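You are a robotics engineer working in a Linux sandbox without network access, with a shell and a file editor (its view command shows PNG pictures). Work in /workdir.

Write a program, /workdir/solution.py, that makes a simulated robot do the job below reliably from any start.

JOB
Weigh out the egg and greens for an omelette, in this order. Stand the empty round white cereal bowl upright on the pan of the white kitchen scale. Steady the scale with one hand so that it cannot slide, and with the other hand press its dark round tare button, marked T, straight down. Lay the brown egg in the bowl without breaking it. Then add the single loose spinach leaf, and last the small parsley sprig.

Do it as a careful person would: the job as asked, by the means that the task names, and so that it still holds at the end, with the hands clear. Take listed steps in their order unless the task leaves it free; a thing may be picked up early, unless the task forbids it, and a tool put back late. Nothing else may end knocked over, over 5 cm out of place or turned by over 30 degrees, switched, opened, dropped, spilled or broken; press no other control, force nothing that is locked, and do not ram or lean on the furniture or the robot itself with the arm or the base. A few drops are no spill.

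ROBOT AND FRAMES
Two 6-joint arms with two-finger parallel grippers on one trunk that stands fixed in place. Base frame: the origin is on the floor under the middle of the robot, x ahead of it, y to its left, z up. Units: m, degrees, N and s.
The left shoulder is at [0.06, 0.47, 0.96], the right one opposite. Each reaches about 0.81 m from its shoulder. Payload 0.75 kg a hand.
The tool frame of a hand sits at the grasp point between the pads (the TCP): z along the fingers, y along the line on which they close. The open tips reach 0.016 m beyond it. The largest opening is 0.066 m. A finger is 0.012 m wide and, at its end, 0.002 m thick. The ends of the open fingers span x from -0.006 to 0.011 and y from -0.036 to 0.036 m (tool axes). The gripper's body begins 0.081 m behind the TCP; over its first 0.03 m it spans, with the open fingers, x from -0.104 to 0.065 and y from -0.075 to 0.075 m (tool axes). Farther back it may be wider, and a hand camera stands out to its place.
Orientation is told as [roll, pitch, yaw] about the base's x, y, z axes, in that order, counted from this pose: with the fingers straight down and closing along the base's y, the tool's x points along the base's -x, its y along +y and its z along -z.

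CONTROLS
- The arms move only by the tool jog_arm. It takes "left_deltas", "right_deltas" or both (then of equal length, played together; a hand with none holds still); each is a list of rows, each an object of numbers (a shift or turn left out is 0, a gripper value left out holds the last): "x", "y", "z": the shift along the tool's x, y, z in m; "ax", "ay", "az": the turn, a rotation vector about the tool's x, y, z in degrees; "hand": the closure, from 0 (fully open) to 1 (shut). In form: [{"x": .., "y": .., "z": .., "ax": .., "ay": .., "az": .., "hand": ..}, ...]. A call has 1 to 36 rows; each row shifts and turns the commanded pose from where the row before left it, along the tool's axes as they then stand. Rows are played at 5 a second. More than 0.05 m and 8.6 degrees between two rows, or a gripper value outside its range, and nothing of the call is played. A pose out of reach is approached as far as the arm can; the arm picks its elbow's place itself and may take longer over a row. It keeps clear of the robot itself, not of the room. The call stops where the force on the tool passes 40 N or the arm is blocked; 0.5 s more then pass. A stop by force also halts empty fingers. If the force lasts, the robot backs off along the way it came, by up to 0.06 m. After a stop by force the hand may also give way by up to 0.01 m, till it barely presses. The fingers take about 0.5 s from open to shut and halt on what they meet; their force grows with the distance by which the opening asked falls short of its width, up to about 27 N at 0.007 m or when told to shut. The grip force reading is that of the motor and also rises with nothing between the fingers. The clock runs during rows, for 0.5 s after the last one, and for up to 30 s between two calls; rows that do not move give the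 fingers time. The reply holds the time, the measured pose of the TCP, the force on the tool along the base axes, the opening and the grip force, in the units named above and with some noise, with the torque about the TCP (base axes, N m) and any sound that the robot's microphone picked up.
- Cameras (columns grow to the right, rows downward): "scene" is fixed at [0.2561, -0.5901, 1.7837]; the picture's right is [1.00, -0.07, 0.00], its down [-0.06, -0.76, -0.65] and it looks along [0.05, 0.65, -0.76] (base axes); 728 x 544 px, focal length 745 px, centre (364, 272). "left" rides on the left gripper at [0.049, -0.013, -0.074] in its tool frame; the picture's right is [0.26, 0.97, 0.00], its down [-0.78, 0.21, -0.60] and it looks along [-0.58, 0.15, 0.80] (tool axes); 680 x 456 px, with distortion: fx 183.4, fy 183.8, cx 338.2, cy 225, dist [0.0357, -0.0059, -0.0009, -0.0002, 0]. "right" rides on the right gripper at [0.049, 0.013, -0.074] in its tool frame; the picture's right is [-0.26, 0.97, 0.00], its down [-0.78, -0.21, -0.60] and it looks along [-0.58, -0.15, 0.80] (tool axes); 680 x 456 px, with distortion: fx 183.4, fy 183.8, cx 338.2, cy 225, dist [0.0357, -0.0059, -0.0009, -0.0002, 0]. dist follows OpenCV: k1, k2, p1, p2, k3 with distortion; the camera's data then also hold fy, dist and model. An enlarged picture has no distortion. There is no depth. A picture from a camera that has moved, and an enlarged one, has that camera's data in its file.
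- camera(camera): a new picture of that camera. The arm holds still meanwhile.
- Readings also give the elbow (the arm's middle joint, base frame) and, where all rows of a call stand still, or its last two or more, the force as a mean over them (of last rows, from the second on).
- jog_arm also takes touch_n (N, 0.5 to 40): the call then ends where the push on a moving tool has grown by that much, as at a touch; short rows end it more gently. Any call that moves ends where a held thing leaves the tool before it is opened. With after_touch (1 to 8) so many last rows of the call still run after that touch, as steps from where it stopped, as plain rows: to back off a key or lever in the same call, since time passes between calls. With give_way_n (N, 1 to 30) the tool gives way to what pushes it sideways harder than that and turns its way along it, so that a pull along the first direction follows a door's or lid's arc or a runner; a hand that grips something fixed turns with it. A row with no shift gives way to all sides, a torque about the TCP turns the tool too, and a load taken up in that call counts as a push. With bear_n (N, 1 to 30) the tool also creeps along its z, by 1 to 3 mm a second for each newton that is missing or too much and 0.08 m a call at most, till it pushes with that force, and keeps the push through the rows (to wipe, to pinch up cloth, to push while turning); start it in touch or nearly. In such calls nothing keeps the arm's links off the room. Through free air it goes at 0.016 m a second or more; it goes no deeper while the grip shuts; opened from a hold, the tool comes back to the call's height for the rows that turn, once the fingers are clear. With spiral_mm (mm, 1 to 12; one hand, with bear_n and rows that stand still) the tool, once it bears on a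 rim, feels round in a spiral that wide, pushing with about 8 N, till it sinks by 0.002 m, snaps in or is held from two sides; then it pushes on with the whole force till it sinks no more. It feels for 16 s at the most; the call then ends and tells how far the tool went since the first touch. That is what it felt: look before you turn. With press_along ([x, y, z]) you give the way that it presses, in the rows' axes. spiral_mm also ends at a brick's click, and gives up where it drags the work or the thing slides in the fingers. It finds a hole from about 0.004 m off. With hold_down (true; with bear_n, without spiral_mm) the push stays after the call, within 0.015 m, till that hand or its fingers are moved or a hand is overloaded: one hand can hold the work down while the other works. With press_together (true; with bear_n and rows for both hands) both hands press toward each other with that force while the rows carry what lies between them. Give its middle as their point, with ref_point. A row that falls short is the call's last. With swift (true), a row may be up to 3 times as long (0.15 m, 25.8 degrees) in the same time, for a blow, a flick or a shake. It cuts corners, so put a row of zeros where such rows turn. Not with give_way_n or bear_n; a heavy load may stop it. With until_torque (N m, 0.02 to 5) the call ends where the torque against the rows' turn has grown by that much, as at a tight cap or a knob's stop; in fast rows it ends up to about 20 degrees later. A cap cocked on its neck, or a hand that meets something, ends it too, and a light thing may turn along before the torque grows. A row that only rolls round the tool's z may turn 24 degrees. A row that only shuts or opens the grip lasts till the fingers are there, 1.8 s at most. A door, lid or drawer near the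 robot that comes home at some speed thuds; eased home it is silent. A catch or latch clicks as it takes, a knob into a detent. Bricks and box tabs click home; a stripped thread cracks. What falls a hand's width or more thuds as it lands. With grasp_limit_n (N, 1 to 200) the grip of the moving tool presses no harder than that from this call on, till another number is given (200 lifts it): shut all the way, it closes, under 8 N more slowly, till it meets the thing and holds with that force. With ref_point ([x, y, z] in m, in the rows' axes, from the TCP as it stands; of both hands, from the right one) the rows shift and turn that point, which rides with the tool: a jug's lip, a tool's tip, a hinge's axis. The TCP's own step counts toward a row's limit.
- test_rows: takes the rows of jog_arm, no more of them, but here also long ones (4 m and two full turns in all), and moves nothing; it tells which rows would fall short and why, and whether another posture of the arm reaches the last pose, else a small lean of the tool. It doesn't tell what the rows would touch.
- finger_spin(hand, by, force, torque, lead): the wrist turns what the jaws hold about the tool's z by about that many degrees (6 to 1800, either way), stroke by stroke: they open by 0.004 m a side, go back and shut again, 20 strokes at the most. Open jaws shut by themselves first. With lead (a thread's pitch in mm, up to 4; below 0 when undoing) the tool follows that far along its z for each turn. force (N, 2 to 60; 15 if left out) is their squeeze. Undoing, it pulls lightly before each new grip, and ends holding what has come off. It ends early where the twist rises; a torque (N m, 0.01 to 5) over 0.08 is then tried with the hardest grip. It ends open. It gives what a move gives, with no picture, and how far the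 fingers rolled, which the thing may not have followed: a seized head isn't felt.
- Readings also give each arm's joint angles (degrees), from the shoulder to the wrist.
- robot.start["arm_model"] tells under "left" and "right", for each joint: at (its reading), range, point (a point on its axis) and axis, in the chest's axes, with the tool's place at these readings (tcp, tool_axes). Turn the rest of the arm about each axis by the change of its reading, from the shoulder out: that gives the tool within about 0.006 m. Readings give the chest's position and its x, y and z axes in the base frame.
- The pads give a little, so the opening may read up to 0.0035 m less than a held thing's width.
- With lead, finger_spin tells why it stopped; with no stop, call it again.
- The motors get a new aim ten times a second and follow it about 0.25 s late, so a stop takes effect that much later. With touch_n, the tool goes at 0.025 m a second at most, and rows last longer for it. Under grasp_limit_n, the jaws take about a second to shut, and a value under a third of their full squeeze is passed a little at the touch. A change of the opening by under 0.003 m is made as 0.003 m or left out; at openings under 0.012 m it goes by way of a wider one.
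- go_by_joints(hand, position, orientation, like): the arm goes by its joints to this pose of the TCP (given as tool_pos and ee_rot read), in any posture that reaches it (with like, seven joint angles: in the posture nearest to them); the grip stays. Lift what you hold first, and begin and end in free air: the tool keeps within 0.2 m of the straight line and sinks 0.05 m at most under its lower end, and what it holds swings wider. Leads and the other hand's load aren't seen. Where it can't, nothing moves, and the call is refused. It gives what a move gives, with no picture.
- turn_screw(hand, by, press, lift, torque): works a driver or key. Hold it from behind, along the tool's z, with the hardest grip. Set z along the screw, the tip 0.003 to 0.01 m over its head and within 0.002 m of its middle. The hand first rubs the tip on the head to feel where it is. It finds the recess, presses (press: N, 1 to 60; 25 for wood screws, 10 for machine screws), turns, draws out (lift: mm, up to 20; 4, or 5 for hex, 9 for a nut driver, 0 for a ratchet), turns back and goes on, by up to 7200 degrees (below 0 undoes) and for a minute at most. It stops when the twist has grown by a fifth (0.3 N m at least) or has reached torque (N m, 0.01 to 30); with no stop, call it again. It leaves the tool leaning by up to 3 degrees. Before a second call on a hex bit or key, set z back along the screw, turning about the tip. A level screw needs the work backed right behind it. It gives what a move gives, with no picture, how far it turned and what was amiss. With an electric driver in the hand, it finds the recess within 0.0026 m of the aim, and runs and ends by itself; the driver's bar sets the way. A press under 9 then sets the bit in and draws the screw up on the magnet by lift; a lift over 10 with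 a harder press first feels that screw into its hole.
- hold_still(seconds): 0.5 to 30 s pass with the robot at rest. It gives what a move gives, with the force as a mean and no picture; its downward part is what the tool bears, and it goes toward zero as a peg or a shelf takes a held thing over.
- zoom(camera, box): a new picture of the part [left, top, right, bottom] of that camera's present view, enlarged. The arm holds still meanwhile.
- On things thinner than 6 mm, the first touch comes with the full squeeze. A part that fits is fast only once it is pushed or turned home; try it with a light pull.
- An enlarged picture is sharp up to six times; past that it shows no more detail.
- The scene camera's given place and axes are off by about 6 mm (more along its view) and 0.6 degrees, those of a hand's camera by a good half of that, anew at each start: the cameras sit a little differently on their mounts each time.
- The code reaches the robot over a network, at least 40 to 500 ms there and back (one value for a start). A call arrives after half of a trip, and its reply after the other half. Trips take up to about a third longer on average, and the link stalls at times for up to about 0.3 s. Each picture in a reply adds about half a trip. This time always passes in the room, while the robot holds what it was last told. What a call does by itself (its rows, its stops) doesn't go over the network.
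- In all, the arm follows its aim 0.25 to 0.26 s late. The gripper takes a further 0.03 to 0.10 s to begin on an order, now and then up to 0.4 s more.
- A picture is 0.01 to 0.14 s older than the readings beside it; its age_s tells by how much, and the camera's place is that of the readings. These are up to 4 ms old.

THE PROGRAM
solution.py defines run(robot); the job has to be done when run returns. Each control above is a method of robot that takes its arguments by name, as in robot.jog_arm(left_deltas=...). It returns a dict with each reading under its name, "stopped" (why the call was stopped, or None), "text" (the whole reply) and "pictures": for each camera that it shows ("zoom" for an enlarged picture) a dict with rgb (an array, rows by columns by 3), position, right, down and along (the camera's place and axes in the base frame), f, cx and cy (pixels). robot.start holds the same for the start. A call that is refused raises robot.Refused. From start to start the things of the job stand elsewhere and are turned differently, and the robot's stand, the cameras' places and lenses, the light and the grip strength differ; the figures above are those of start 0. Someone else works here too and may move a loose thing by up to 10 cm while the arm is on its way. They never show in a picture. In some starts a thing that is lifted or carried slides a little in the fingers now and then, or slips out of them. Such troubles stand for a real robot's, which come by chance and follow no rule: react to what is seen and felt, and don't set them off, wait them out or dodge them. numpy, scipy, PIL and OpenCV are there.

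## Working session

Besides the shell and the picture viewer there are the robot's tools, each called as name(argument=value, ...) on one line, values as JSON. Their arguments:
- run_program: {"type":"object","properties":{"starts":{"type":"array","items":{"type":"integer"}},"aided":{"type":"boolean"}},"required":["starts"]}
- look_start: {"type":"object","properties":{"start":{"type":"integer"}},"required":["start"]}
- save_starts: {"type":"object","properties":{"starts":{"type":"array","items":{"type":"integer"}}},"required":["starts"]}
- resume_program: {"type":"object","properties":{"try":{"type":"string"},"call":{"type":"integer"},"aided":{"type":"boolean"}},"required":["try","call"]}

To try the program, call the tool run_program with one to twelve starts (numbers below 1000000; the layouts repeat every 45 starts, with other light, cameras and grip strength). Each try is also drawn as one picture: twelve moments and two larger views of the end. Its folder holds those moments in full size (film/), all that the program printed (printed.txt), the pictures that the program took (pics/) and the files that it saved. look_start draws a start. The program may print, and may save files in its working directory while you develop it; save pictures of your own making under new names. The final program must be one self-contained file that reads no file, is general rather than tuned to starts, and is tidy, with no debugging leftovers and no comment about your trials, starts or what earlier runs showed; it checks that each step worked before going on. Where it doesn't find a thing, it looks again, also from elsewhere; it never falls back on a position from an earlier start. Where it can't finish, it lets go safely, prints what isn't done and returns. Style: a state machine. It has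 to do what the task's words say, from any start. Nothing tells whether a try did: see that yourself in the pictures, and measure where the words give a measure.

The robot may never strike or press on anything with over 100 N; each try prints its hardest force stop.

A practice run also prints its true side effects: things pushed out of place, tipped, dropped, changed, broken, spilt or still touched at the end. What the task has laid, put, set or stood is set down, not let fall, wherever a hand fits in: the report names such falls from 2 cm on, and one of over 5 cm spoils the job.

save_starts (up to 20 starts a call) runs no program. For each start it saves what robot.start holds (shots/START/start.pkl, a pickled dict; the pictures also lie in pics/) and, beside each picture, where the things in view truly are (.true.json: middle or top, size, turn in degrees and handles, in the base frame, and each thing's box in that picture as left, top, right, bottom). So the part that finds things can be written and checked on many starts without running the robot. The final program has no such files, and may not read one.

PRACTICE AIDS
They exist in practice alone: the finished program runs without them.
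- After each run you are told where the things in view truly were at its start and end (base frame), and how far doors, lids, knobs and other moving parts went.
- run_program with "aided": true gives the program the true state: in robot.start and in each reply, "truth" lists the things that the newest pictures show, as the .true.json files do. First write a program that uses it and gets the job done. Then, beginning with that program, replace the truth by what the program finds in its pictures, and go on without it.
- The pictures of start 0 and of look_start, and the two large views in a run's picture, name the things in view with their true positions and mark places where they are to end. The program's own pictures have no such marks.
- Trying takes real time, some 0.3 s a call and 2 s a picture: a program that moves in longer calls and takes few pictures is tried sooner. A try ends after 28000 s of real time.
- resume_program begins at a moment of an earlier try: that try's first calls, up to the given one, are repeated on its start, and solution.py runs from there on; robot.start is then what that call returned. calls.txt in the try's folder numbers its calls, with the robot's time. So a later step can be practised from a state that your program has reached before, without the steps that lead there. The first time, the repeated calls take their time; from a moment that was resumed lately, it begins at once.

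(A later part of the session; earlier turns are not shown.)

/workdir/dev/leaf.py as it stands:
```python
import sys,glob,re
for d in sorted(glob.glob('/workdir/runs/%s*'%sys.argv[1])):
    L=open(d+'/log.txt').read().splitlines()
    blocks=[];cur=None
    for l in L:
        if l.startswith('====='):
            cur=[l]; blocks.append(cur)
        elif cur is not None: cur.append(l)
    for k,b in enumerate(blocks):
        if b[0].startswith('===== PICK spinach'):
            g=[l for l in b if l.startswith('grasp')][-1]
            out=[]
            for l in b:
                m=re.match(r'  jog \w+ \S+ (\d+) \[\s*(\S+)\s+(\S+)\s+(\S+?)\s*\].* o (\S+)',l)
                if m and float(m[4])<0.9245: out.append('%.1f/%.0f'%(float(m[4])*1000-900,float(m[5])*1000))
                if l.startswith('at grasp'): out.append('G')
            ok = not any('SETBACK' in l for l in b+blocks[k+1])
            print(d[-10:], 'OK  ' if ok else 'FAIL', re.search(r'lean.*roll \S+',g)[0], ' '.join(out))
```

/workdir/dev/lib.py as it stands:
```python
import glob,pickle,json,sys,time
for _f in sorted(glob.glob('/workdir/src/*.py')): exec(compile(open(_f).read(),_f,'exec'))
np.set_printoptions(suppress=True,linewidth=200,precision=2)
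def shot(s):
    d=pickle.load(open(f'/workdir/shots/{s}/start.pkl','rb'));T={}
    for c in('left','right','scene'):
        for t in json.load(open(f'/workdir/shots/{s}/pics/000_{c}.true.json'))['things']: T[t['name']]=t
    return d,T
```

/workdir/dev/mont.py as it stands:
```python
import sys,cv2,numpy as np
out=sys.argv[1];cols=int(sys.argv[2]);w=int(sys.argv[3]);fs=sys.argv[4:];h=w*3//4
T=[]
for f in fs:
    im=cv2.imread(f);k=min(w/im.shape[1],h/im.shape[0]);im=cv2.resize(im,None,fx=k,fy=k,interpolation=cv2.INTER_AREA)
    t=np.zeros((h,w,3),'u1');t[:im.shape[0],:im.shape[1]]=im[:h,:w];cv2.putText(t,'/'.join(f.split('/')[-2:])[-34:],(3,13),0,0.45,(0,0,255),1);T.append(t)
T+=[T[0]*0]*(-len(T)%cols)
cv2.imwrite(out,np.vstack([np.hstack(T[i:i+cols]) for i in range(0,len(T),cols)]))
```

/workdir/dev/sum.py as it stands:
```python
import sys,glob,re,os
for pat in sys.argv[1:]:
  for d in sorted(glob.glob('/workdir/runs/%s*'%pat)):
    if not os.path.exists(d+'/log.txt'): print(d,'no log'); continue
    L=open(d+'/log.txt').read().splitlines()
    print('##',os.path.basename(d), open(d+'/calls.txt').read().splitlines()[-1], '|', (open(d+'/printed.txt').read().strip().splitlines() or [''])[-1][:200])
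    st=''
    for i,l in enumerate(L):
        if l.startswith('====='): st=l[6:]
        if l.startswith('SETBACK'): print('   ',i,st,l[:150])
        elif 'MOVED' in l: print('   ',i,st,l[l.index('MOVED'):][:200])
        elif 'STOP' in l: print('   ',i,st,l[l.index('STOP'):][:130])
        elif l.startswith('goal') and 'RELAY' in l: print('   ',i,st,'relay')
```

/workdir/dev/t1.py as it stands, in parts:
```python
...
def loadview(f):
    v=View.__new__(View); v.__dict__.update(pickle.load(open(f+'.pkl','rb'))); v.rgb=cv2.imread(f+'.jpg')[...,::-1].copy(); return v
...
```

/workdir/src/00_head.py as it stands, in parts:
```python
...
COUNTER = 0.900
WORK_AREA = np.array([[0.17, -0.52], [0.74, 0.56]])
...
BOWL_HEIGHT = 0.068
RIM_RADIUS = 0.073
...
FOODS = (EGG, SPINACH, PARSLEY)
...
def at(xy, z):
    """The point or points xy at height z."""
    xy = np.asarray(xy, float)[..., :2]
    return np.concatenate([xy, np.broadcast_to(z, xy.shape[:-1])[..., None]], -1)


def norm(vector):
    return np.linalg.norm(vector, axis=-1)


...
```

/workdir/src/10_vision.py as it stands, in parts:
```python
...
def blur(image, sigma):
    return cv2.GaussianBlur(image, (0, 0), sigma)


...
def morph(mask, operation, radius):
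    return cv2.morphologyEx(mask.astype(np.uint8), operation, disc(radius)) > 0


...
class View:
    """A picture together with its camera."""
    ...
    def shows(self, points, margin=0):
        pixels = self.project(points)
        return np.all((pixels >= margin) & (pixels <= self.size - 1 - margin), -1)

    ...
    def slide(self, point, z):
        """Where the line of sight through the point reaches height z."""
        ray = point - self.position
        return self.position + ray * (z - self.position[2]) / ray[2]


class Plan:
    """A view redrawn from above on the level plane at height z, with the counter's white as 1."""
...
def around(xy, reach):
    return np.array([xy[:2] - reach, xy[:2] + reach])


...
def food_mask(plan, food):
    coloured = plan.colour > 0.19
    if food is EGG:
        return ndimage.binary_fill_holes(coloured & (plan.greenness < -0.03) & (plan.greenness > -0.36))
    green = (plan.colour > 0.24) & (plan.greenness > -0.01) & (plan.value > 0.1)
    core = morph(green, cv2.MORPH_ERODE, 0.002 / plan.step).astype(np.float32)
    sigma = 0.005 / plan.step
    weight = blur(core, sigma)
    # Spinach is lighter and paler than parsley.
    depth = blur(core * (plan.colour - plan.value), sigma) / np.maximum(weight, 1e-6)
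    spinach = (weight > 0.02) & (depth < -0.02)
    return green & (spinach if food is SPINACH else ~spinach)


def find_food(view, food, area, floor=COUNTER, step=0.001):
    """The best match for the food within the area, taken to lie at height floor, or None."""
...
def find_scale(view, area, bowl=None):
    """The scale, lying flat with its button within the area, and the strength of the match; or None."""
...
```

```bash
cd /workdir && python3 dev/sum.py 025 | cut -c1-210; python3 dev/leaf.py 025 | cut -c1-190 | grep -v "^....start\(25\|32\|36\|37\|41\) OK"
```

```text
## 025_start12 212 348.3 s jog_arm | All done.
    184 PLACE egg relay
    302 PLACE spinach leaf relay
## 025_start25 186 302.8 s zoom | All done.
    373 PLACE parsley sprig MOVED egg [0.519, -0.074, 0.947]->[0.525, -0.074, 0.945]
## 025_start32 173 260.4 s jog_arm | All done.
    297 PLACE spinach leaf MOVED spinach leaf [0.493, -0.16, 0.945]->[0.494, -0.162, 0.941]
    349 PLACE parsley sprig MOVED cereal bowl [0.484, -0.134, 0.953]->[0.487, -0.131, 0.952]
## 025_start34 233 373.6 s jog_arm | All done.
    195 PLACE egg relay
    311 PLACE spinach leaf relay
    359 PICK spinach leaf STOP stopped in row 1 (left hand): the held thing left the tool; the commanded pose is now the measured one | [0.318, -0.012, 0.90
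    360 PICK spinach leaf SETBACK the left arm was stopped in row 1 (left hand): the held thing left the tool
    362 RECOVER spinach leaf STOP stopped in row 1 (left hand): the held thing left the tool; the commanded pose is now the measured one | [0.318, -0.013, 0.90
    363 RECOVER spinach leaf SETBACK the left arm was stopped in row 1 (left hand): the held thing left the tool
    476 PLACE parsley sprig MOVED spinach leaf [0.485, 0.052, 0.955]->[0.478, 0.052, 0.955]
## 025_start35 156 246.4 s jog_arm | All done.
    68 PICK cereal bowl SETBACK the fingers did not get hold of it
    269 PLACE spinach leaf STOP stopped in row 1 (right hand): the held thing left the tool; the commanded pose is now the measured one | [0.346, -0.015, 0.9
    270 PLACE spinach leaf SETBACK the right arm was stopped in row 1 (right hand): the held thing left the tool
    330 PLACE parsley sprig MOVED spinach leaf [0.342, -0.017, 0.954]->[0.342, -0.013, 0.953]
    333 PLACE parsley sprig MOVED egg [0.344, -0.038, 0.945]->[0.341, -0.042, 0.946]
## 025_start36 203 322.8 s zoom | All done.
    50 PICK cereal bowl MOVED cereal bowl [0.49, 0.176, 0.934]->[0.507, 0.221, 0.934]
    55 PICK cereal bowl MOVED cereal bowl [0.507, 0.221, 0.934]->[0.51, 0.228, 0.934]
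    359 PLACE spinach leaf MOVED spinach leaf [0.611, -0.155, 0.946]->[0.615, -0.159, 0.94]
## 025_start37 172 251.1 s zoom | All done.
    50 PICK cereal bowl MOVED cereal bowl [0.419, 0.251, 0.934]->[0.391, 0.198, 0.934]
    55 PICK cereal bowl MOVED cereal bowl [0.391, 0.198, 0.934]->[0.379, 0.176, 0.934]
    349 PLACE parsley sprig MOVED spinach leaf [0.463, -0.066, 0.956]->[0.463, -0.069, 0.959]
    351 PLACE parsley sprig MOVED spinach leaf [0.463, -0.069, 0.959]->[0.451, -0.055, 0.951]
## 025_start38 208 317.5 s jog_arm | All done.
    150 TARE cereal bowl SETBACK the scale does not show zero
    294 PICK spinach leaf STOP stopped in row 6 (right hand): the held thing left the tool; the commanded pose is now the measured one | [0.379, -0.322, 0.9
    295 PICK spinach leaf SETBACK the right arm was stopped in row 6 (right hand): the held thing left the tool
    414 PLACE parsley sprig MOVED cereal bowl [0.387, -0.104, 0.953]->[0.385, -0.109, 0.952] MOVED egg [0.389, -0.107, 0.947]->[0.386, -0.11, 0.945] MOVED spinach leaf [0.372, -0.124, 0.964]->[0.366, -0.128, 0.
    415 PLACE parsley sprig MOVED parsley sprig [0.409, -0.121, 0.975]->[0.414, -0.118, 0.971]
## 025_start39 206 390.8 s jog_arm | All done.
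    252 PLACE egg STOP stopped in row 5 (right hand): the force on the tool passed its limit at 40 N (the readings are from after the stop); the com
    253 PLACE egg SETBACK the right arm was stopped in row 5 (right hand): the force on the tool passed its limit at 40 N (the readings are from after the stop)
    370 PICK parsley sprig STOP stopped in row 4 (left hand): the held thing left the tool; the commanded pose is now the measured one | [0.33, 0.253, 0.921]
    371 PICK parsley sprig SETBACK the left arm was stopped in row 4 (left hand): the held thing left the tool
    377 PLACE parsley sprig SETBACK it slipped from the fingers
    420 PLACE parsley sprig MOVED spinach leaf [0.539, -0.043, 0.948]->[0.546, -0.049, 0.942]
    427 PLACE parsley sprig STOP stopped in row 4 (left hand): the force on the tool passed its limit at 40 N (the readings are from after the stop); the comm
    428 PLACE parsley sprig SETBACK the left arm was stopped in row 4 (left hand): the force on the tool passed its limit at 40 N (the readings are from after the stop)
## 025_start40 173 302.8 s jog_arm | Not done: adding the spinach leaf; adding the parsley sprig.
    269 PLACE spinach leaf MOVED spinach leaf [0.438, -0.028, 0.944]->[0.444, -0.032, 0.938]
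    316 LOOK spinach leaf SETBACK it is not in sight
    364 LOOK spinach leaf SETBACK it is not in sight
    412 LOOK spinach leaf SETBACK it is not in sight
## 025_start41 161 325.8 s jog_arm | All done.
## 025_start42 220 352.9 s jog_arm | All done.
    178 PLACE egg relay
    295 PLACE spinach leaf relay
    442 PLACE parsley sprig MOVED egg [0.511, 0.065, 0.945]->[0.5, 0.056, 0.945] MOVED spinach leaf [0.508, 0.095, 0.946]->[0.492, 0.09, 0.948]
25_start12 OK   lean 0 L 0.461 roll -6 21.4/64 17.1/64 15.7/64 15.7/64 15.7/64 G 15.6/64 15.7/39 15.6/39 15.7/39 15.7/39 15.7/39 15.7/39 15.7/39 17.1/39
25_start12 OK   lean 8 L 0.577 roll 16 22.2/62 21.1/62 16.1/62 16.1/62 16.0/62 G 19.0/62 17.3/40
25_start25 OK   lean 0 L 0.413 roll -77 23.1/63 19.1/63 16.5/63 16.5/63 16.4/62 G 16.5/63 16.7/40 16.5/40 16.7/40 16.8/40 16.9/40 17.0/40
25_start32 OK   lean 0 L 0.342 roll -64 21.5/63 17.6/63 17.6/63 17.5/62 G 17.5/62 17.3/40 17.4/40 17.3/40 17.4/40 18.0/40
25_start34 OK   lean 0 L 0.438 roll 50 22.5/62 17.8/62 16.6/62 16.6/62 16.5/62 G 16.6/62 16.6/40 16.7/40 17.1/40
25_start34 FAIL lean 0 L 0.570 roll -62 21.0/63 17.5/63 15.4/63 15.4/63 15.4/63 G 15.5/63 15.7/39 15.7/39 20.8/31
25_start34 OK   lean 2 L 0.564 roll -62 23.6/60 15.9/60 15.8/60 15.7/61 15.6/60 G 16.3/60 16.8/39
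25_start35 FAIL lean 0 L 0.464 roll -9 22.7/63 17.5/63 17.0/63 16.9/63 G 17.5/63 18.1/39
25_start36 OK   lean 0 L 0.456 roll 63 19.9/63 16.7/63 15.8/63 15.7/62 15.7/62 G 15.8/62 15.9/40 15.9/40 15.9/40 15.9/40 15.9/40 15.7/40 15.8/40 15.9/40 16.9/40
25_start37 OK   lean 0 L 0.404 roll -74 23.3/62 19.1/62 15.9/62 15.9/61 15.9/61 15.8/61 G 15.7/61 15.7/41 15.7/40 15.7/40 15.7/40 15.7/40 15.8/40 15.9/40 16.3/40
25_start38 FAIL lean 0 L 0.379 roll -67 22.3/62 18.6/62 18.3/62 18.2/62 G 18.2/62 18.3/40 18.3/40 18.3/40 18.2/40 18.3/40 21.4/40
25_start38 OK   lean 0 L 0.384 roll -69 20.7/63 18.1/63 18.1/62 18.2/62 G 18.2/62 18.3/41 18.3/41 18.3/40 18.4/40 18.4/40 18.5/40 20.3/40
25_start39 OK   lean 0 L 0.492 roll 12 23.4/62 18.8/62 18.0/62 15.5/62 15.5/62 15.4/62 G 15.4/62 15.4/40 15.5/40 15.8/40 15.8/40 15.9/40 15.9/40 15.9/40 15.8/40 17.2/40
25_start40 OK   lean 0 L 0.404 roll 13 21.6/63 18.3/63 15.7/63 15.7/62 G 15.8/62 15.8/40 15.8/40 15.8/40 15.8/40 16.7/40
25_start41 OK   lean 0 L 0.384 roll -56 22.4/63 18.1/63 16.2/63 16.1/63 G 16.1/63 15.8/40 15.8/40 16.1/40 16.1/40 16.1/40 17.7/40
25_start42 OK   lean 0 L 0.420 roll -53 23.3/63 18.5/63 16.5/64 16.3/63 G 16.4/63 16.4/40 16.3/40 16.4/40 16.4/40 16.5/40 16.5/40 18.5/40
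25_start42 OK   lean 0 L 0.568 roll 12 20.8/62 16.3/62 15.8/62 15.8/62 15.7/62 15.7/62 G 15.7/62 15.7/41 15.6/40 15.6/40 15.6/40 15.6/40 15.6/40 15.7/40 15.8/40 16.2/40 16.4/40
```

```bash
cd /workdir && n=$(grep -n "PLACE spinach" runs/025_start40/log.txt | head -1 | cut -d: -f1); sed -n "$n,$((n+60))p" runs/025_start40/log.txt | grep -v miss | cut -c1-170 | head -42
```

```text
===== PLACE spinach leaf
goal right cost 10.0 lean 12 L 0.565 roll 32 at [ 0.4437 -0.0544  0.9748] open 0.050 2084
  jog right 203.7000 13 [ 0.4365 -0.0626  1.0559] L 0.564 F 24 -8.9000 o 0.0396   | [0.433, -0.053, 1.043] tilt 29
  look right v024
bowl [(np.float64(0.7365368792885228), array([ 0.471 , -0.0548,  0.918 ]))]
  jog right 206.2000 6 [ 0.4412 -0.0555  0.994 ] L 0.563 F 10 -0.4000 o 0.0396   | [0.437, -0.047, 0.981] tilt 23
  jog right 207.5000 3 [ 0.4412 -0.0564  0.9873] L 0.562 F 4 4.0000 o 0.0396   | [0.437, -0.047, 0.974] tilt 23
  jog right 208.5000 1 [ 0.4407 -0.0567  0.9825] L 0.562 F 5 2.2000 o 0.0396   | [0.436, -0.048, 0.97] tilt 22
  jog right 209.5000 1 [ 0.4404 -0.0572  0.9752] L 0.562 F 20 -4.5000 o 0.0396   | [0.436, -0.049, 0.962] tilt 21
  jog right 210.5000 1 [ 0.4413 -0.0564  0.9753] L 0.562 F 7 6.0000 o 0.0396   | [0.437, -0.048, 0.962] tilt 21
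landed 0.0005 [0.071  0.0432 0.5432]
  jog right 212.7000 2 [ 0.4413 -0.0564  0.9752] L 0.562 F 3 -2.0000 o 0.0498   | [0.438, -0.028, 0.944] tilt 112
  jog right 215.4000 9 [ 0.4358 -0.0635  1.0607] L 0.563 F 21 5.6000 o 0.0498   | [0.444, -0.032, 0.938] tilt 142 MOVED spinach leaf [0.438, -0.028, 0.944]->[0.444, -0.03
===== LOOK spinach leaf
  jog right 217.4000 6 [ 0.4216 -0.0737  1.0819] L 0.567 F 9 -8.9000 o 0.0657   | [0.444, -0.032, 0.938] tilt 142
  look right v025
scale (Scale(xy=array([ 0.4888, -0.0146]), angle=np.float64(1.792983033045962)), np.float32(0.17821614))
bowl [(np.float64(0.6731595563458966), array([ 0.4735, -0.0528,  0.918 ]))]
food spinach leaf None
  jog right 219.7000 5 [ 0.3809 -0.119   1.1779] L 0.570 F 8 -7.7000 o 0.0657   | [0.444, -0.032, 0.938] tilt 142
  look right v026
scale (Scale(xy=array([ 0.4673, -0.0299]), angle=np.float64(1.522635109386939)), np.float32(0.5577711))
bowl [(np.float64(0.734249496459961), array([ 0.473 , -0.0533,  0.918 ]))]
food spinach leaf None
  jog right 224.2000 15 [ 0.3199 -0.4811  1.1484] L 0.466 F 13 7.1000 o 0.0657   | [0.444, -0.032, 0.938] tilt 142
  look scene v027
scale (Scale(xy=array([ 0.468 , -0.0303]), angle=np.float64(1.5238095356159223)), np.float32(0.72619045))
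bowl [(np.float64(0.9898206075032552), array([ 0.4735, -0.0518,  0.918 ]))]
food spinach leaf None
  jog left 228.9000 16 [0.3635 0.092  1.171 ] L 0.567 F 22 -12.5000 o 0.0657   | [0.444, -0.032, 0.938] tilt 142
  look left v028
scale (Scale(xy=array([ 0.4681, -0.0312]), angle=np.float64(1.5213043665648225)), np.float32(0.7589035))
bowl [(np.float64(0.5907169630547532), array([ 0.474 , -0.0538,  0.918 ]))]
food spinach leaf None
  jog left 232.0000 8 [0.4017 0.2712 1.1975] L 0.570 F 6 -0.9000 o 0.0657   | [0.444, -0.032, 0.938] tilt 142
  look left v029
scale (Scale(xy=array([ 0.4693, -0.0316]), angle=np.float64(1.519535426974945)), np.float32(0.53597426))
bowl [(np.float32(0.46392342), array([ 0.4735, -0.0558,  0.918 ]))]
food spinach leaf None
  jog left 235.3000 9 [0.3273 0.4705 1.1489] L 0.469 F 16 11.4000 o 0.0657   | [0.444, -0.032, 0.938] tilt 142
  jog right 239.5000 16 [ 0.3653 -0.09    1.1656] L 0.569 F 14 -7.4000 o 0.0657   | [0.444, -0.032, 0.938] tilt 142
  look right v030
```

```bash
cd /workdir && r=runs/025_start40; python3 dev/mont.py /tmp/a.png 3 520 $r/v025.jpg $r/v026.jpg $r/v027.jpg $r/v028.jpg $r/v030.jpg $r/v024.jpg; cat dev/t1.py | head -12
```

```text
exec(open('/workdir/dev/lib.py').read())
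import re,pickle
def loadview(f):
    v=View.__new__(View); v.__dict__.update(pickle.load(open(f+'.pkl','rb'))); v.rgb=cv2.imread(f+'.jpg')[...,::-1].copy(); return v
def scale_of(d):
    l=[l for l in open(d+'/log.txt') if l.startswith('scale (')][0]
    n=re.findall(r'-?\d+\.\d+',l); return Scale(np.array([float(n[0]),float(n[1])]),float(n[2]))
if __name__=='__main__':
    for d,vs in [('015_start7',[9]),('014_start5',[9]),('015_start8',[9]),('015_start6',[9]),('015_start4',[9]),('015_start3',[9]),('016_start5',range(5,14))]:
        d='/workdir/runs/'+d
        for k in vs: print(d[-10:],k,text_length(loadview(d+'/v%03d'%k),scale_of(d)))
```

View /tmp/a.png

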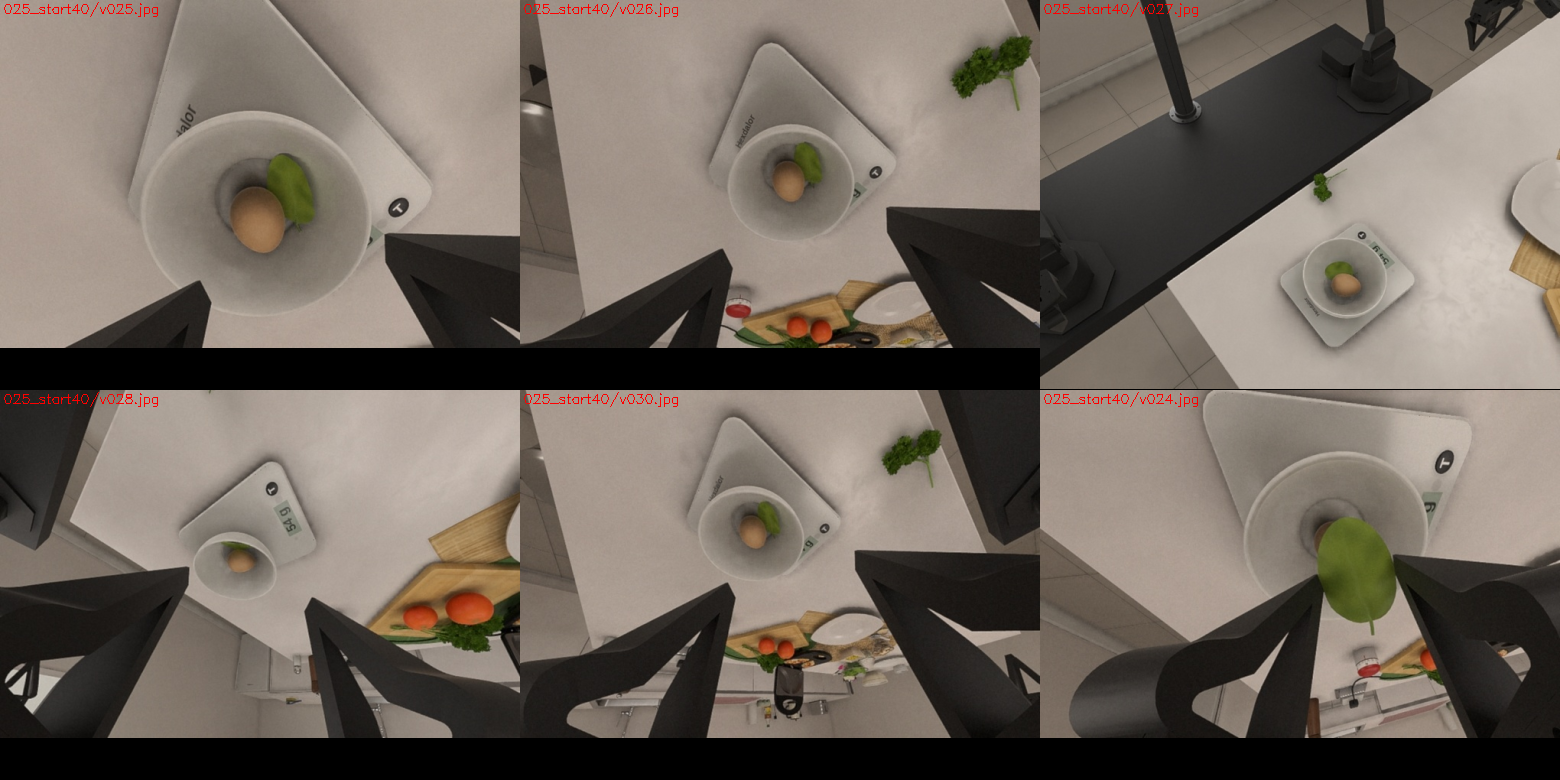

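```bash
cd /workdir && cat > dev/g1.py <<'EOF'
exec(open('/workdir/dev/t1.py').read().split("if __name__")[0])
TRACE_FILE=''
import os
rows=[]
def feats(plan,blob):
    core=morph(blob,cv2.MORPH_ERODE,0.003/plan.step)
    if core.sum()*plan.step**2<1.5e-4: return None
    rgb=plan.rgb[core].mean(0)
    g=np.log(plan.rgb[...,1]+0.03).astype(np.float32); w=core.astype(np.float32)
    fine=blur(g,0.0006/plan.step); coarse=blur(g*w,0.003/plan.step)/np.maximum(blur(w,0.003/plan.step),1e-6)
    return [*rgb,plan.value[core].mean(),plan.colour[core].mean(),plan.greenness[core].mean(),np.abs(fine-coarse)[core].mean()]
for d in sorted(glob.glob('/workdir/runs/02[025]_*')):
    L=open(d+'/log.txt').read().splitlines(); st=''; bowl=None; pos={}; placed=set()
    for i,l in enumerate(L):
        if l.startswith('====='): st=l[6:]
        m=re.match(r'bowl \[.*array\(\[\s*(\S+)\s*,\s*(\S+)\s*,\s*(\S+?)\s*\]',l)
        if m: bowl=np.array([float(x) for x in m.groups()])
        m=re.match(r'food (spinach|parsley).*array\(\[\s*(\S+)\s*,\s*(\S+?)\s*\]\).*, (\S+)\)$',l)
        if m: pos[m[1]]=(np.array([float(m[2]),float(m[3])]),'0.9)' in l[-5:])
        if st.startswith('PLACE') and l.startswith('goal'):
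            k=st.split()[1]; pos.pop(k,None)
            if 'RELAY' not in l: placed.add(k)
        m=re.match(r'  look (\w+) (v\d+)',l)
        if not m or st.startswith('PLACE'): continue
        v=loadview(d+'/'+m[2])
        todo=[(k,p[0],COUNTER+(0.005 if k=='spinach' else 0.019),0.05) for k,p in pos.items() if p[1] and k not in placed]
        if 'spinach' in placed: todo.append(('in-both' if 'parsley' in placed else 'in-leaf',bowl[:2],bowl[2]+0.035,0.075))
        for k,xy,z,r in todo:
            if not v.shows(at(xy,z),15): continue
            plan=Plan(v,around(xy,0.13),z,0.0007)
            green=(plan.colour>0.24)&(plan.greenness>-0.01)&(plan.value>0.1)&(norm(plan.xy-xy)<r)
            f=feats(plan,green)
            if f: rows.append((k,d[-11:],m[2],m[1],v.focal[0]*0.001/norm(at(xy,z)-v.position),f))
pickle.dump(rows,open('/tmp/g1.pkl','wb'))
EOF
time python3 dev/g1.py; cat > dev/g2.py <<'EOF'
import pickle,numpy as np,cv2
rows=pickle.load(open('/tmp/g1.pkl','rb'))
col={'spinach':(0,160,0),'parsley':(0,0,220),'in-leaf':(255,120,0),'in-both':(160,0,160)}
def panel(fx,fy,name):
    im=np.full((480,520,3),255,'u1'); X=np.array([fx(r) for r in rows]);Y=np.array([fy(r) for r in rows])
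    for r,x,y in zip(rows,X,Y):
        p=(int(30+470*(x-X.min())/np.ptp(X)),int(450-420*(y-Y.min())/np.ptp(Y)))
        cv2.circle(im,p,2,col[r[0]],-1 if r[3]!='scene' else 1)
    cv2.putText(im,'%s x %.2f..%.2f y %.3f..%.3f'%(name,X.min(),X.max(),Y.min(),Y.max()),(5,15),0,0.45,(0,0,0));return im
P=[panel(lambda r:r[5][3],lambda r:r[5][4],'value/colour'),panel(lambda r:r[5][0]/r[5][1],lambda r:r[5][2]/r[5][1],'r:g / b:g'),panel(lambda r:r[5][4]-r[5][3],lambda r:r[5][6],'depth/texture'),
   panel(lambda r:r[5][3],lambda r:r[5][6],'value/texture'),panel(lambda r:r[5][3],lambda r:r[5][0]/r[5][1],'value/r:g'),panel(lambda r:r[5][0]/r[5][1],lambda r:r[5][6],'r:g/texture')]
cv2.imwrite('/tmp/a.png',np.vstack([np.hstack(P[:3]),np.hstack(P[3:])]));print(len(rows))
EOF
python3 dev/g2.py
```

```text
550
real	0m19.115s
user	0m16.702s
sys	0m2.353s
```

View /tmp/a.png

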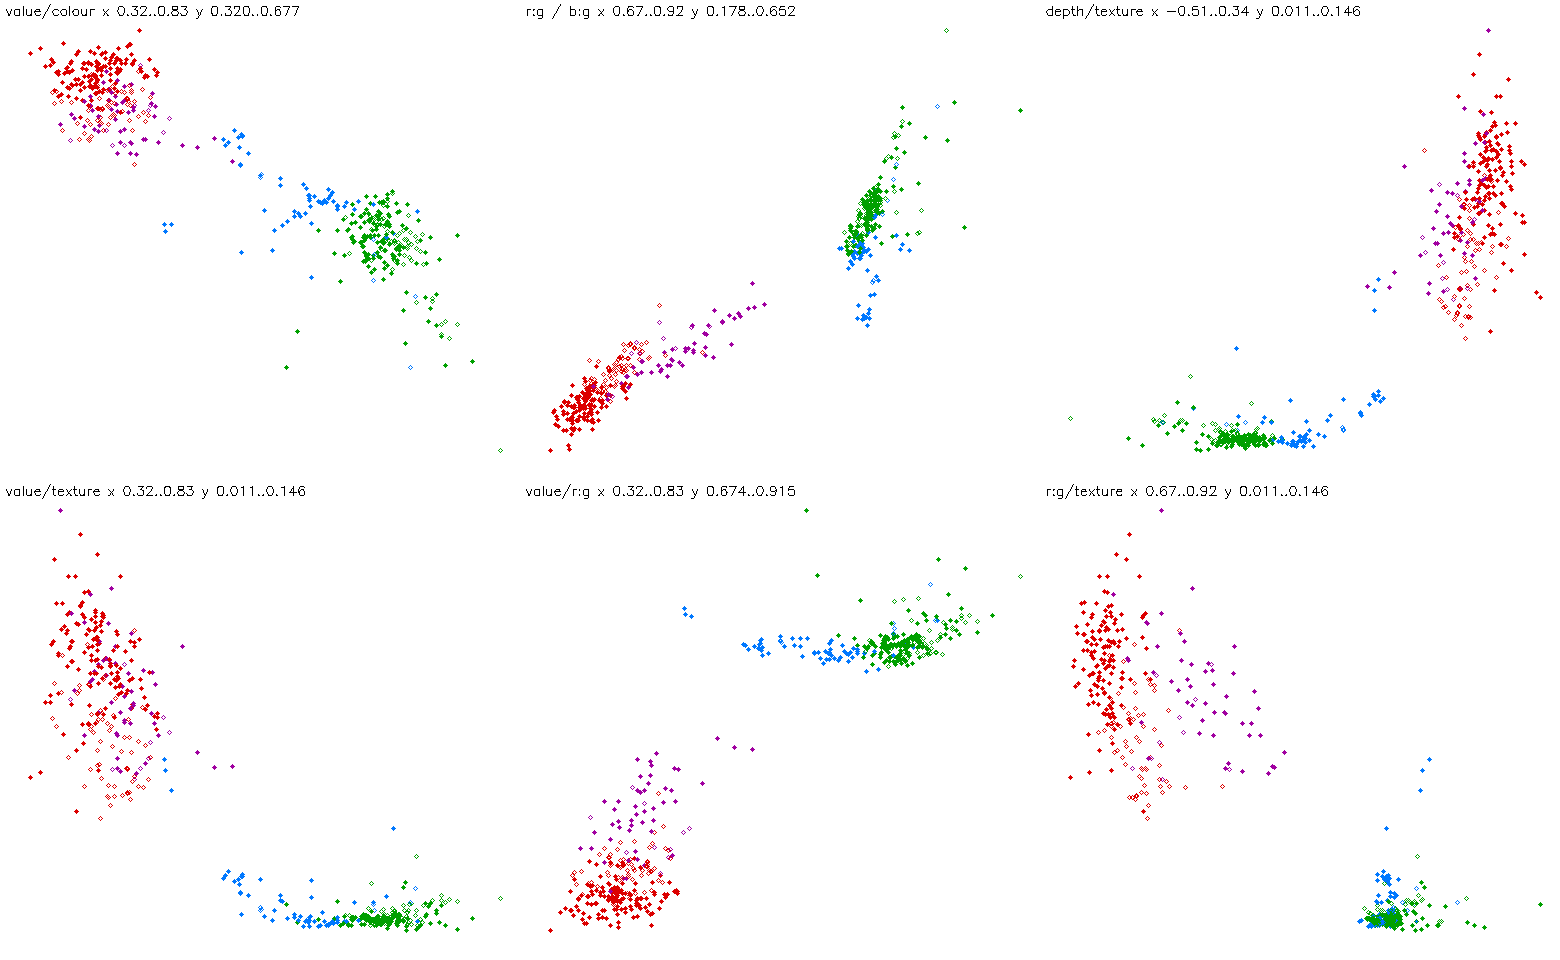

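```bash
cd /workdir && python3 - <<'EOF'
p='src/10_vision.py'; t=open(p).read()
old=t[t.index("    core = morph(green, cv2.MORPH_ERODE"):t.index("    return green & (spinach if")]
new='''    core = morph(green, cv2.MORPH_ERODE, 0.002 / plan.step).astype(np.float32)
    # In light and in shade, spinach is a yellower green than parsley.
    red_share, green_share = (blur(core * plan.rgb[..., k], 0.004 / plan.step) for k in (0, 1))
    spinach = (green_share > 0.005) & (red_share > 0.79 * green_share)
'''
t=t.replace(old,new); open(p,'w').write(t)
EOF
cat > dev/g3.py <<'EOF'
exec(open('/workdir/dev/lib.py').read())
TRACE_FILE=''
R={f:[] for f in FOODS}
for s in range(100):
    d,T=shot(s); v=View(d['pictures']['scene']); sc=find_scale(v,WORK_AREA)[0]; off=np.array(T['kitchen scale']['centre'][:2])-sc.xy
    for f in FOODS[1:]:
        g=find_food(v,f,WORK_AREA)
        e=None if g is None else norm(g.xy+off-T[f.name]['centre'][:2])
        if e is None or e>0.03: print(s,f.name,e); continue
        plan=Plan(v,around(g.xy,0.13),COUNTER+f.middle)
        green=(plan.colour>0.24)&(plan.greenness>-0.01)&(plan.value>0.1)&(norm(plan.xy-g.xy)<0.045); core=morph(green,cv2.MORPH_ERODE,2)
        m=plan.rgb[core].mean(0); R[f].append((m[0]/m[1],g.length,g.width,g.whole))
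for f in FOODS[1:]: print(f.name,len(R[f]),np.percentile(np.array(R[f],float),[0,5,50,95,100],axis=0).T.round(3).tolist())
EOF
python3 dev/g3.py
cat > dev/g4.py <<'EOF'
exec(open('/workdir/dev/t1.py').read().split("if __name__")[0])
TRACE_FILE=''
rows=pickle.load(open('/tmp/g1.pkl','rb')); from collections import Counter; C=Counter()
for k,d,vn,cam,res,f in rows:
    if not k.startswith('in-'): continue
    d=glob.glob('/workdir/runs/*'+d)[0]; L=open(d+'/log.txt').read().splitlines(); i=[j for j,l in enumerate(L) if l.endswith(vn)][0]
    for l in L[:i+3]:
        m=re.match(r'bowl \[.*array\(\[\s*(\S+)\s*,\s*(\S+)\s*,\s*(\S+?)\s*\]',l)
        if m: bowl=np.array([float(x) for x in m.groups()])
    v=loadview(d+'/'+vn); out=[]
    for food in FOODS[1:]:
        g=find_food(v,food,around(bowl,0.13),bowl[2]+0.016,0.0007)
        out.append(g is not None and norm(v.slide(at(g.xy,bowl[2]+0.016+food.middle),bowl[2]+BOWL_HEIGHT)[:2]-bowl[:2])<RIM_RADIUS)
    C[k,tuple(map(bool,out))]+=1
    if (k=='in-leaf' and out!=[True,False]) or (k=='in-both' and not out[1]): print(k,d[-11:],vn,cam,out)
print(C)
EOF
python3 dev/g4.py
```

```text
3 parsley sprig 0.032121688968212964
17 parsley sprig 0.030662779561377078
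18 parsley sprig 0.03256057483111726
30 parsley sprig 0.03533970825414244
31 parsley sprig 0.030138199092963936
41 parsley sprig 0.03098900848850142
57 parsley sprig 0.030118765115520422
58 parsley sprig 0.031885567922080534
66 parsley sprig 0.030159635539986792
74 parsley sprig 0.03401323319692761
77 parsley sprig 0.03181280357785774
84 parsley sprig 0.034552613505842135
93 parsley sprig 0.032336481492865526
spinach leaf 100 [[0.841, 0.847, 0.858, 0.879, 0.93], [0.04, 0.044, 0.053, 0.063, 0.073], [0.031, 0.036, 0.039, 0.041, 0.042], [0.0, 0.0, 1.0, 1.0, 1.0]]
parsley sprig 87 [[0.706, 0.712, 0.725, 0.75, 0.787], [0.041, 0.065, 0.075, 0.081, 0.086], [0.01, 0.029, 0.034, 0.039, 0.042], [0.0, 0.0, 0.0, 1.0, 1.0]]Traceback (most recent call last):
  File "/workdir/dev/g4.py", line 6, in <module>
    d=glob.glob('/workdir/runs/*'+d)[0]; L=open(d+'/log.txt').read().splitlines(); i=[j for j,l in enumerate(L) if l.endswith(vn)][0]
      ~~~~~~~~~~~~~~~~~~~~~~~~~~~~~~^^^
IndexError: list index out of range
```

```bash
cd /workdir && echo 35; sed -n 52,70p runs/025_start35/log.txt | grep -v miss | cut -c1-170; echo 38; sed -n 112,151p runs/025_start38/log.txt | grep -v miss | cut -c1-170
```

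```text
35
  look left v007
bowl [(np.float64(0.8583093591638513), array([0.4355, 0.2065, 0.9   ]))]
grasp left cost 0.0 lean 16 L 0.382 roll 92 at [0.3773 0.2443 0.953 ] open 0.042 [0.4355 0.2065 0.9   ]
  jog left 36.2000 3 [0.3751 0.2457 1.001 ] L 0.383 F 7 6.8000 o 0.0420   | [0.399, 0.261, 0.934] tilt 0
  jog left 37.6000 4 [0.3764 0.2454 0.9837] L 0.383 F 10 -0.6000 o 0.0420   | [0.387, 0.286, 0.934] tilt 0
  jog left 38.8000 3 [0.3782 0.2441 0.9755] L 0.384 F 10 -0.5000 o 0.0420   | [0.387, 0.286, 0.934] tilt 0
  jog left 39.9000 3 [0.3777 0.2437 0.9617] L 0.385 F 12 -3.0000 o 0.0419   | [0.387, 0.285, 0.934] tilt 0
  jog left 41.1000 3 [0.3775 0.2452 0.9549] L 0.384 F 9 8.4000 o 0.0419   | [0.386, 0.285, 0.935] tilt 1
at grasp [0.1856 0.9106 1.8979]
  jog left 42.2000 2 [0.3762 0.2454 0.9529] L 0.382 F 7 6.5000 o 0.0000   | [0.387, 0.285, 0.934] tilt 0
  jog left 43.0000 1 [0.3761 0.2453 0.9527] L 0.382 F 6 6.1000 o 0.0000   | [0.387, 0.285, 0.934] tilt 0
SETBACK the fingers did not get hold of it
===== RECOVER cereal bowl
38
  jog right 76.5000 3 [ 0.3255 -0.1797  0.9449] L 0.357 F 9 -1.8000 o 0.0000   | [0.388, -0.105, 0.952] tilt 0
  jog right 77.2000 1 [ 0.3247 -0.1799  0.9415] L 0.357 F 9 -0.4000 o 0.0000   | [0.388, -0.105, 0.952] tilt 0
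  jog right 78.0000 1 [ 0.325  -0.18    0.9372] L 0.357 F 11 -1.1000 o 0.0000   | [0.388, -0.105, 0.952] tilt 0
  jog right 78.8000 1 [ 0.3252 -0.18    0.9371] L 0.358 F 11 4.1000 o 0.0000   | [0.388, -0.105, 0.952] tilt 0
  jog right 79.5000 1 [ 0.3255 -0.1797  0.937 ] L 0.358 F 17 10.6000 o 0.0000   | [0.388, -0.105, 0.952] tilt 0
  jog right 80.3000 1 [ 0.3254 -0.1795  0.9369] L 0.359 F 22 13.0000 o 0.0000   | [0.388, -0.105, 0.952] tilt 0
steady [-0.6949  2.3806  2.0651]
  jog left 85.1000 21 [0.3258 0.0094 0.992 ] L 0.563 F 24 -4.8000 o 0.0331   | [0.388, -0.105, 0.952] tilt 0 other z 0.9335 Fz 13.4
  look left v014
button [-0.6207  0.6207]
  jog left 86.1000 2 [0.3239 0.0075 0.9818] L 0.561 F 9 6.9000 o 0.0000   | [0.388, -0.105, 0.952] tilt 0 other z 0.9335 Fz 14.4
  jog left 87.5000 4 [0.3225 0.0119 0.9575] L 0.561 F 10 -0.8000 o 0.0000   | [0.388, -0.105, 0.952] tilt 0 other z 0.9335 Fz 14.4
  jog left 88.7000 3 [0.323  0.0086 0.9477] L 0.560 F 9 6.8000 o 0.0000   | [0.388, -0.105, 0.952] tilt 0 other z 0.9335 Fz 14.0
  jog left 89.4000 1 [0.3214 0.0088 0.941 ] L 0.560 F 19 -3.6000 o 0.0000   | [0.388, -0.105, 0.952] tilt 0 other z 0.9335 Fz 14.4
  jog left 90.2000 1 [0.3215 0.0088 0.938 ] L 0.560 F 20 -2.7000 o 0.0000   | [0.388, -0.105, 0.952] tilt 0 other z 0.9335 Fz 13.1
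  jog left 91.0000 1 [0.3215 0.0087 0.938 ] L 0.560 F 5 5.0000 o 0.0000   | [0.388, -0.105, 0.952] tilt 0 other z 0.9335 Fz 14.8
  jog left 91.7000 1 [0.3214 0.0089 0.9367] L 0.560 F 7 5.5000 o 0.0000 click  | [0.388, -0.105, 0.952] tilt 0 other z 0.9335 Fz 13.7
  jog left 92.5000 1 [0.3214 0.0088 0.936 ] L 0.560 F 10 8.4000 o 0.0000   | [0.388, -0.105, 0.952] tilt 0 other z 0.9335 Fz 14.6
  jog left 93.3000 1 [0.3215 0.0087 0.9359] L 0.561 F 23 6.6000 o 0.0000   | [0.388, -0.105, 0.952] tilt 0 other z 0.9334 Fz 13.5
  jog left 94.0000 1 [0.3215 0.0086 0.9359] L 0.561 F 17 16.7000 o 0.0000   | [0.388, -0.105, 0.952] tilt 0 other z 0.9334 Fz 13.9
pressed True 0.0113 [-1.2476 -1.1074 -1.423 ]
  jog left 96.2000 8 [0.3208 0.0106 1.0047] L 0.561 F 12 -1.5000 o 0.0000   | [0.388, -0.105, 0.952] tilt 0 other z 0.9335 Fz 15.6
  jog right 98.7000 9 [ 0.3222 -0.1839  1.0256] L 0.359 F 8 -2.4000 o 0.0000   | [0.388, -0.105, 0.952] tilt 0
  jog left 103.5000 21 [0.309  0.4908 1.1457] L 0.467 F 14 7.4000 o 0.0000   | [0.388, -0.105, 0.952] tilt 0
  jog right 106.6000 13 [ 0.3121 -0.4616  1.1498] L 0.468 F 13 -9.8000 o 0.0000   | [0.388, -0.105, 0.952] tilt 0
  jog left 111.0000 19 [0.3588 0.039  1.0716] L 0.571 F 24 -10.1000 o 0.0659   | [0.388, -0.105, 0.952] tilt 0
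  look left v015
text 0.9583 0.0495
SETBACK the scale does not show zero
```

```bash
cd /workdir && sed -i "s|d=glob.glob('/workdir/runs/\*'+d)\[0\]|d=glob.glob('/workdir/runs/02[025]*'+d.split('_')[1]); d=[x for x in d if x[-11:]==dd and x.endswith('_'+dd.split('_')[1])][0]|; s|for k,d,vn,cam,res,f in rows:|for k,d,vn,cam,res,f in rows:\n    dd=d|" dev/g4.py && python3 dev/g4.py; grep -h "^tare\|^steady\|^text\|^scale" runs/025_start38/log.txt | head -14 | cut -c1-260; for d in runs/02[025]_*; do grep -h "^tare" $d/log.txt | grep -o "open 0.000 [234]$" | sed "s|^|$d |"; done
```

```text
in-both 022_start24 v033 left [False, False]
in-both 022_start24 v034 left [False, False]
in-leaf 022_start26 v023 right [False, False]
Counter({('in-leaf', (True, False)): 67, ('in-both', (True, True)): 45, ('in-both', (False, True)): 12, ('in-both', (False, False)): 2, ('in-leaf', (False, False)): 1})
scale (Scale(xy=array([ 0.3766, -0.0732]), angle=np.float64(1.5765282255521549)), np.float32(0.96946853))
scale (Scale(xy=array([ 0.3767, -0.0728]), angle=np.float64(1.5773359015222925)), np.float32(0.9738517))
scale (Scale(xy=array([ 0.3771, -0.0726]), angle=np.float64(1.577644040248234)), np.float32(0.99688995))
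scale None
scale (Scale(xy=array([ 0.3726, -0.0715]), angle=np.float64(1.5714135716705766)), np.float32(0.50858563))
scale (Scale(xy=array([ 0.3763, -0.0735]), angle=np.float64(1.5783365992747034)), np.float32(0.3030558))
tare left cost 3.8 lean 4 L 0.546 roll -2 at [0.3234 0.009  0.9374] open 0.000  right cost 3.7 lean 24 L 0.357 roll 98 at [ 0.3261 -0.1819  0.9348] open 0.000 2
scale None
scale None
steady [-0.6949  2.3806  2.0651]
text 0.9583 0.0495
tare left cost 4.4 lean 4 L 0.546 roll -2 at [0.3234 0.009  0.9374] open 0.000  right cost 4.3 lean 32 L 0.430 roll -18 at [ 0.435  -0.1794  0.9346] open 0.000 3
scale None
scale None
runs/020_start13 open 0.000 2
runs/020_start16 open 0.000 2
runs/020_start18 open 0.000 2
runs/022_start23 open 0.000 2
runs/022_start26 open 0.000 3
runs/025_start25 open 0.000 2
runs/025_start32 open 0.000 2
runs/025_start38 open 0.000 2
runs/025_start38 open 0.000 3
runs/025_start40 open 0.000 2
```

```bash
cd /workdir && echo 39; sed -n '243,262p;352,380p;414,440p' runs/025_start39/log.txt | grep -v miss | cut -c1-190
```

```text
39
  jog right 228.2000 3 [ 0.5526 -0.0174  0.9637] L 0.597 F 18 -1.8000 o 0.0403   | [0.556, -0.015, 0.962] tilt 71
  jog right 229.4000 1 [ 0.5528 -0.0179  0.9561] L 0.597 F 22 -2.6000 o 0.0403   | [0.556, -0.015, 0.955] tilt 72
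  jog right 230.5000 1 [ 0.5527 -0.018   0.9528] L 0.596 F 17 7.2000 o 0.0403   | [0.557, -0.015, 0.952] tilt 72
  jog right 231.5000 1 [ 0.5534 -0.0182  0.9527] L 0.596 F 10 1.3000 o 0.0403   | [0.557, -0.016, 0.951] tilt 71
  jog right 232.6000 1 [ 0.5531 -0.0181  0.9498] L 0.596 F 21 -2.0000 o 0.0403   | [0.557, -0.015, 0.948] tilt 72
  jog right 233.7000 1 [ 0.5534 -0.0179  0.9495] L 0.597 F 33 -2.6000 o 0.0403   | [0.557, -0.015, 0.948] tilt 73
  jog right 234.8000 1 [ 0.5539 -0.0176  0.9493] L 0.597 F 16 11.1000 o 0.0403   | [0.558, -0.015, 0.948] tilt 74
landed 0.0062 [ 1.9594  0.5498 -3.6898]
  jog right 236.7000 2 [ 0.5541 -0.0174  0.952 ] L 0.598 F 32 -7.4000 o 0.0502   | [0.562, -0.017, 0.947] tilt 88
  jog right 238.4000 9 [ 0.5541 -0.018   0.9816] L 0.597 F 4 1.8000 o 0.0502  STOP stopped in row 5 (right hand): the force on the tool passed its limit at 40 N (the readings are from after 
SETBACK the right arm was stopped in row 5 (right hand): the force on the tool passed its limit at 40 N (the readings are from after the stop)
===== RECOVER egg
  jog right 240.1000 4 [ 0.5536 -0.0184  0.9857] L 0.597 F 11 -10.0000 o 0.0502   | [0.561, -0.018, 0.947] tilt 87
  jog right 241.8000 4 [ 0.5523 -0.02    1.0132] L 0.597 F 25 2.4000 o 0.0502   | [0.561, -0.018, 0.947] tilt 87
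===== NEXT egg
===== LOOK egg
  jog right 249.5000 34 [ 0.5025 -0.0671  1.0674] L 0.555 F 14 -0.1000 o 0.0661   | [0.561, -0.018, 0.947] tilt 87
grasp left cost 13.2 lean 0 L 0.399 roll -23 at [0.3346 0.2299 0.922 ] open 0.055 0.03306441977579726
  jog left 319.3000 6 [0.3348 0.2288 0.9955] L 0.407 F 17 3.7000 o 0.0661   | [0.332, 0.259, 0.921] tilt 21
  look left v031
food parsley sprig (array([0.3299, 0.2346]), 163, np.float64(0.069), np.float64(0.033), True, 0.9)
grasp left cost 0.0 lean 0 L 0.396 roll -23 at [0.3313 0.2307 0.922 ] open 0.054 0.031960089558067395
  jog left 321.5000 3 [0.3328 0.23   0.9689] L 0.403 F 7 6.8000 o 0.0540   | [0.332, 0.259, 0.921] tilt 21
  jog left 323.0000 3 [0.3317 0.2297 0.9529] L 0.404 F 16 -5.0000 o 0.0540   | [0.332, 0.259, 0.921] tilt 21
  jog left 324.5000 3 [0.3333 0.2295 0.943 ] L 0.404 F 14 -2.7000 o 0.0540   | [0.332, 0.259, 0.921] tilt 21
  jog left 326.0000 3 [0.3332 0.2301 0.934 ] L 0.404 F 5 4.7000 o 0.0540   | [0.332, 0.259, 0.921] tilt 21
  jog left 327.5000 3 [0.3311 0.2312 0.9211] L 0.404 F 5 4.9000 o 0.0540   | [0.332, 0.259, 0.921] tilt 21
at grasp [-0.1869  0.5512 -0.924 ]
  jog left 330.9000 2 [0.3302 0.2316 0.9198] L 0.403 F 3 3.0000 o 0.0293   | [0.33, 0.255, 0.921] tilt 20
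  jog left 332.0000 1 [0.3301 0.2316 0.9197] L 0.403 F 4 3.4000 o 0.0293   | [0.33, 0.255, 0.921] tilt 20
  jog left 334.4000 6 [0.3315 0.2314 0.9403] L 0.403 F 4 3.4000 o 0.0103  STOP stopped in row 4 (left hand): the held thing left the tool; the commanded pose is now the measured one | [0.33,
SETBACK the left arm was stopped in row 4 (left hand): the held thing left the tool
===== RECOVER parsley sprig
  jog left 335.5000 1 [0.3316 0.2314 0.9403] L 0.403 F 3 3.0000 o 0.0099   | [0.33, 0.253, 0.921] tilt 21
  jog left 337.5000 3 [0.3319 0.2308 0.9591] L 0.403 F 13 -1.0000 o 0.0000   | [0.33, 0.253, 0.921] tilt 21
===== PLACE parsley sprig
SETBACK it slipped from the fingers
===== RECOVER parsley sprig
  jog left 338.6000 1 [0.3318 0.2308 0.9591] L 0.403 F 12 -1.6000 o 0.0000   | [0.33, 0.253, 0.921] tilt 21
goal left cost 13.2 lean 48 L 0.578 roll -32 at [ 0.5308 -0.0516  0.9894] open 0.039 637
  jog left 370.0000 28 [ 0.5247 -0.0459  1.0761] L 0.582 F 5 3.0000 o 0.0289   | [0.53, -0.027, 1.058] tilt 54
  look left v034
bowl [(np.float64(0.4571137177316766), array([ 0.5478, -0.0341,  0.918 ]))]
  jog left 372.8000 6 [ 0.5338 -0.0521  1.0204] L 0.587 F 25 -4.2000 o 0.0289   | [0.538, -0.032, 1.003] tilt 49
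  jog left 374.3000 3 [ 0.5359 -0.0526  1.0097] L 0.588 F 6 3.1000 o 0.0289   | [0.54, -0.032, 0.992] tilt 49 MOVED spinach leaf [0.539, -0.043, 0.948]->[0.546, -0.049, 0.942]
  jog left 375.3000 1 [ 0.536  -0.0531  1.0048] L 0.589 F 36 -8.0000 o 0.0289   | [0.54, -0.032, 0.988] tilt 48
  jog left 376.4000 1 [ 0.5367 -0.0537  1.0051] L 0.589 F 12 7.7000 o 0.0289   | [0.541, -0.033, 0.988] tilt 49
  jog left 377.5000 1 [ 0.5366 -0.0538  1.0004] L 0.588 F 17 -2.1000 o 0.0289   | [0.54, -0.033, 0.984] tilt 47
landed 0.0010 [ 1.7144 -0.256   1.0818]
  jog left 379.6000 2 [ 0.5364 -0.0533  0.9998] L 0.588 F 3 1.9000 o 0.0388   | [0.526, -0.043, 0.969] tilt 64
  jog left 381.2000 9 [ 0.5357 -0.0529  1.011 ] L 0.588 F 2 2.3000 o 0.0388  STOP stopped in row 4 (left hand): the force on the tool passed its limit at 40 N (the readings are from after th
SETBACK the left arm was stopped in row 4 (left hand): the force on the tool passed its limit at 40 N (the readings are from after the stop)
===== RECOVER parsley sprig
===== NEXT parsley sprig
===== LOOK parsley sprig
  jog left 384.9000 13 [0.4804 0.0109 1.0446] L 0.560 F 16 -0.4000 o 0.0657   | [0.526, -0.043, 0.969] tilt 64
  look left v035
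scale (Scale(xy=array([ 0.5308, -0.0329]), angle=np.float64(3.1165193232897503)), np.float32(0.5279751))
bowl [(np.float64(0.5291551443246695), array([ 0.5388, -0.0321,  0.918 ]))]
food parsley sprig (array([ 0.535 , -0.0598]), 148, np.float64(0.085), np.float64(0.043), True, np.float64(0.934))
===== NEXT parsley sprig
===== LEAVE parsley sprig
```

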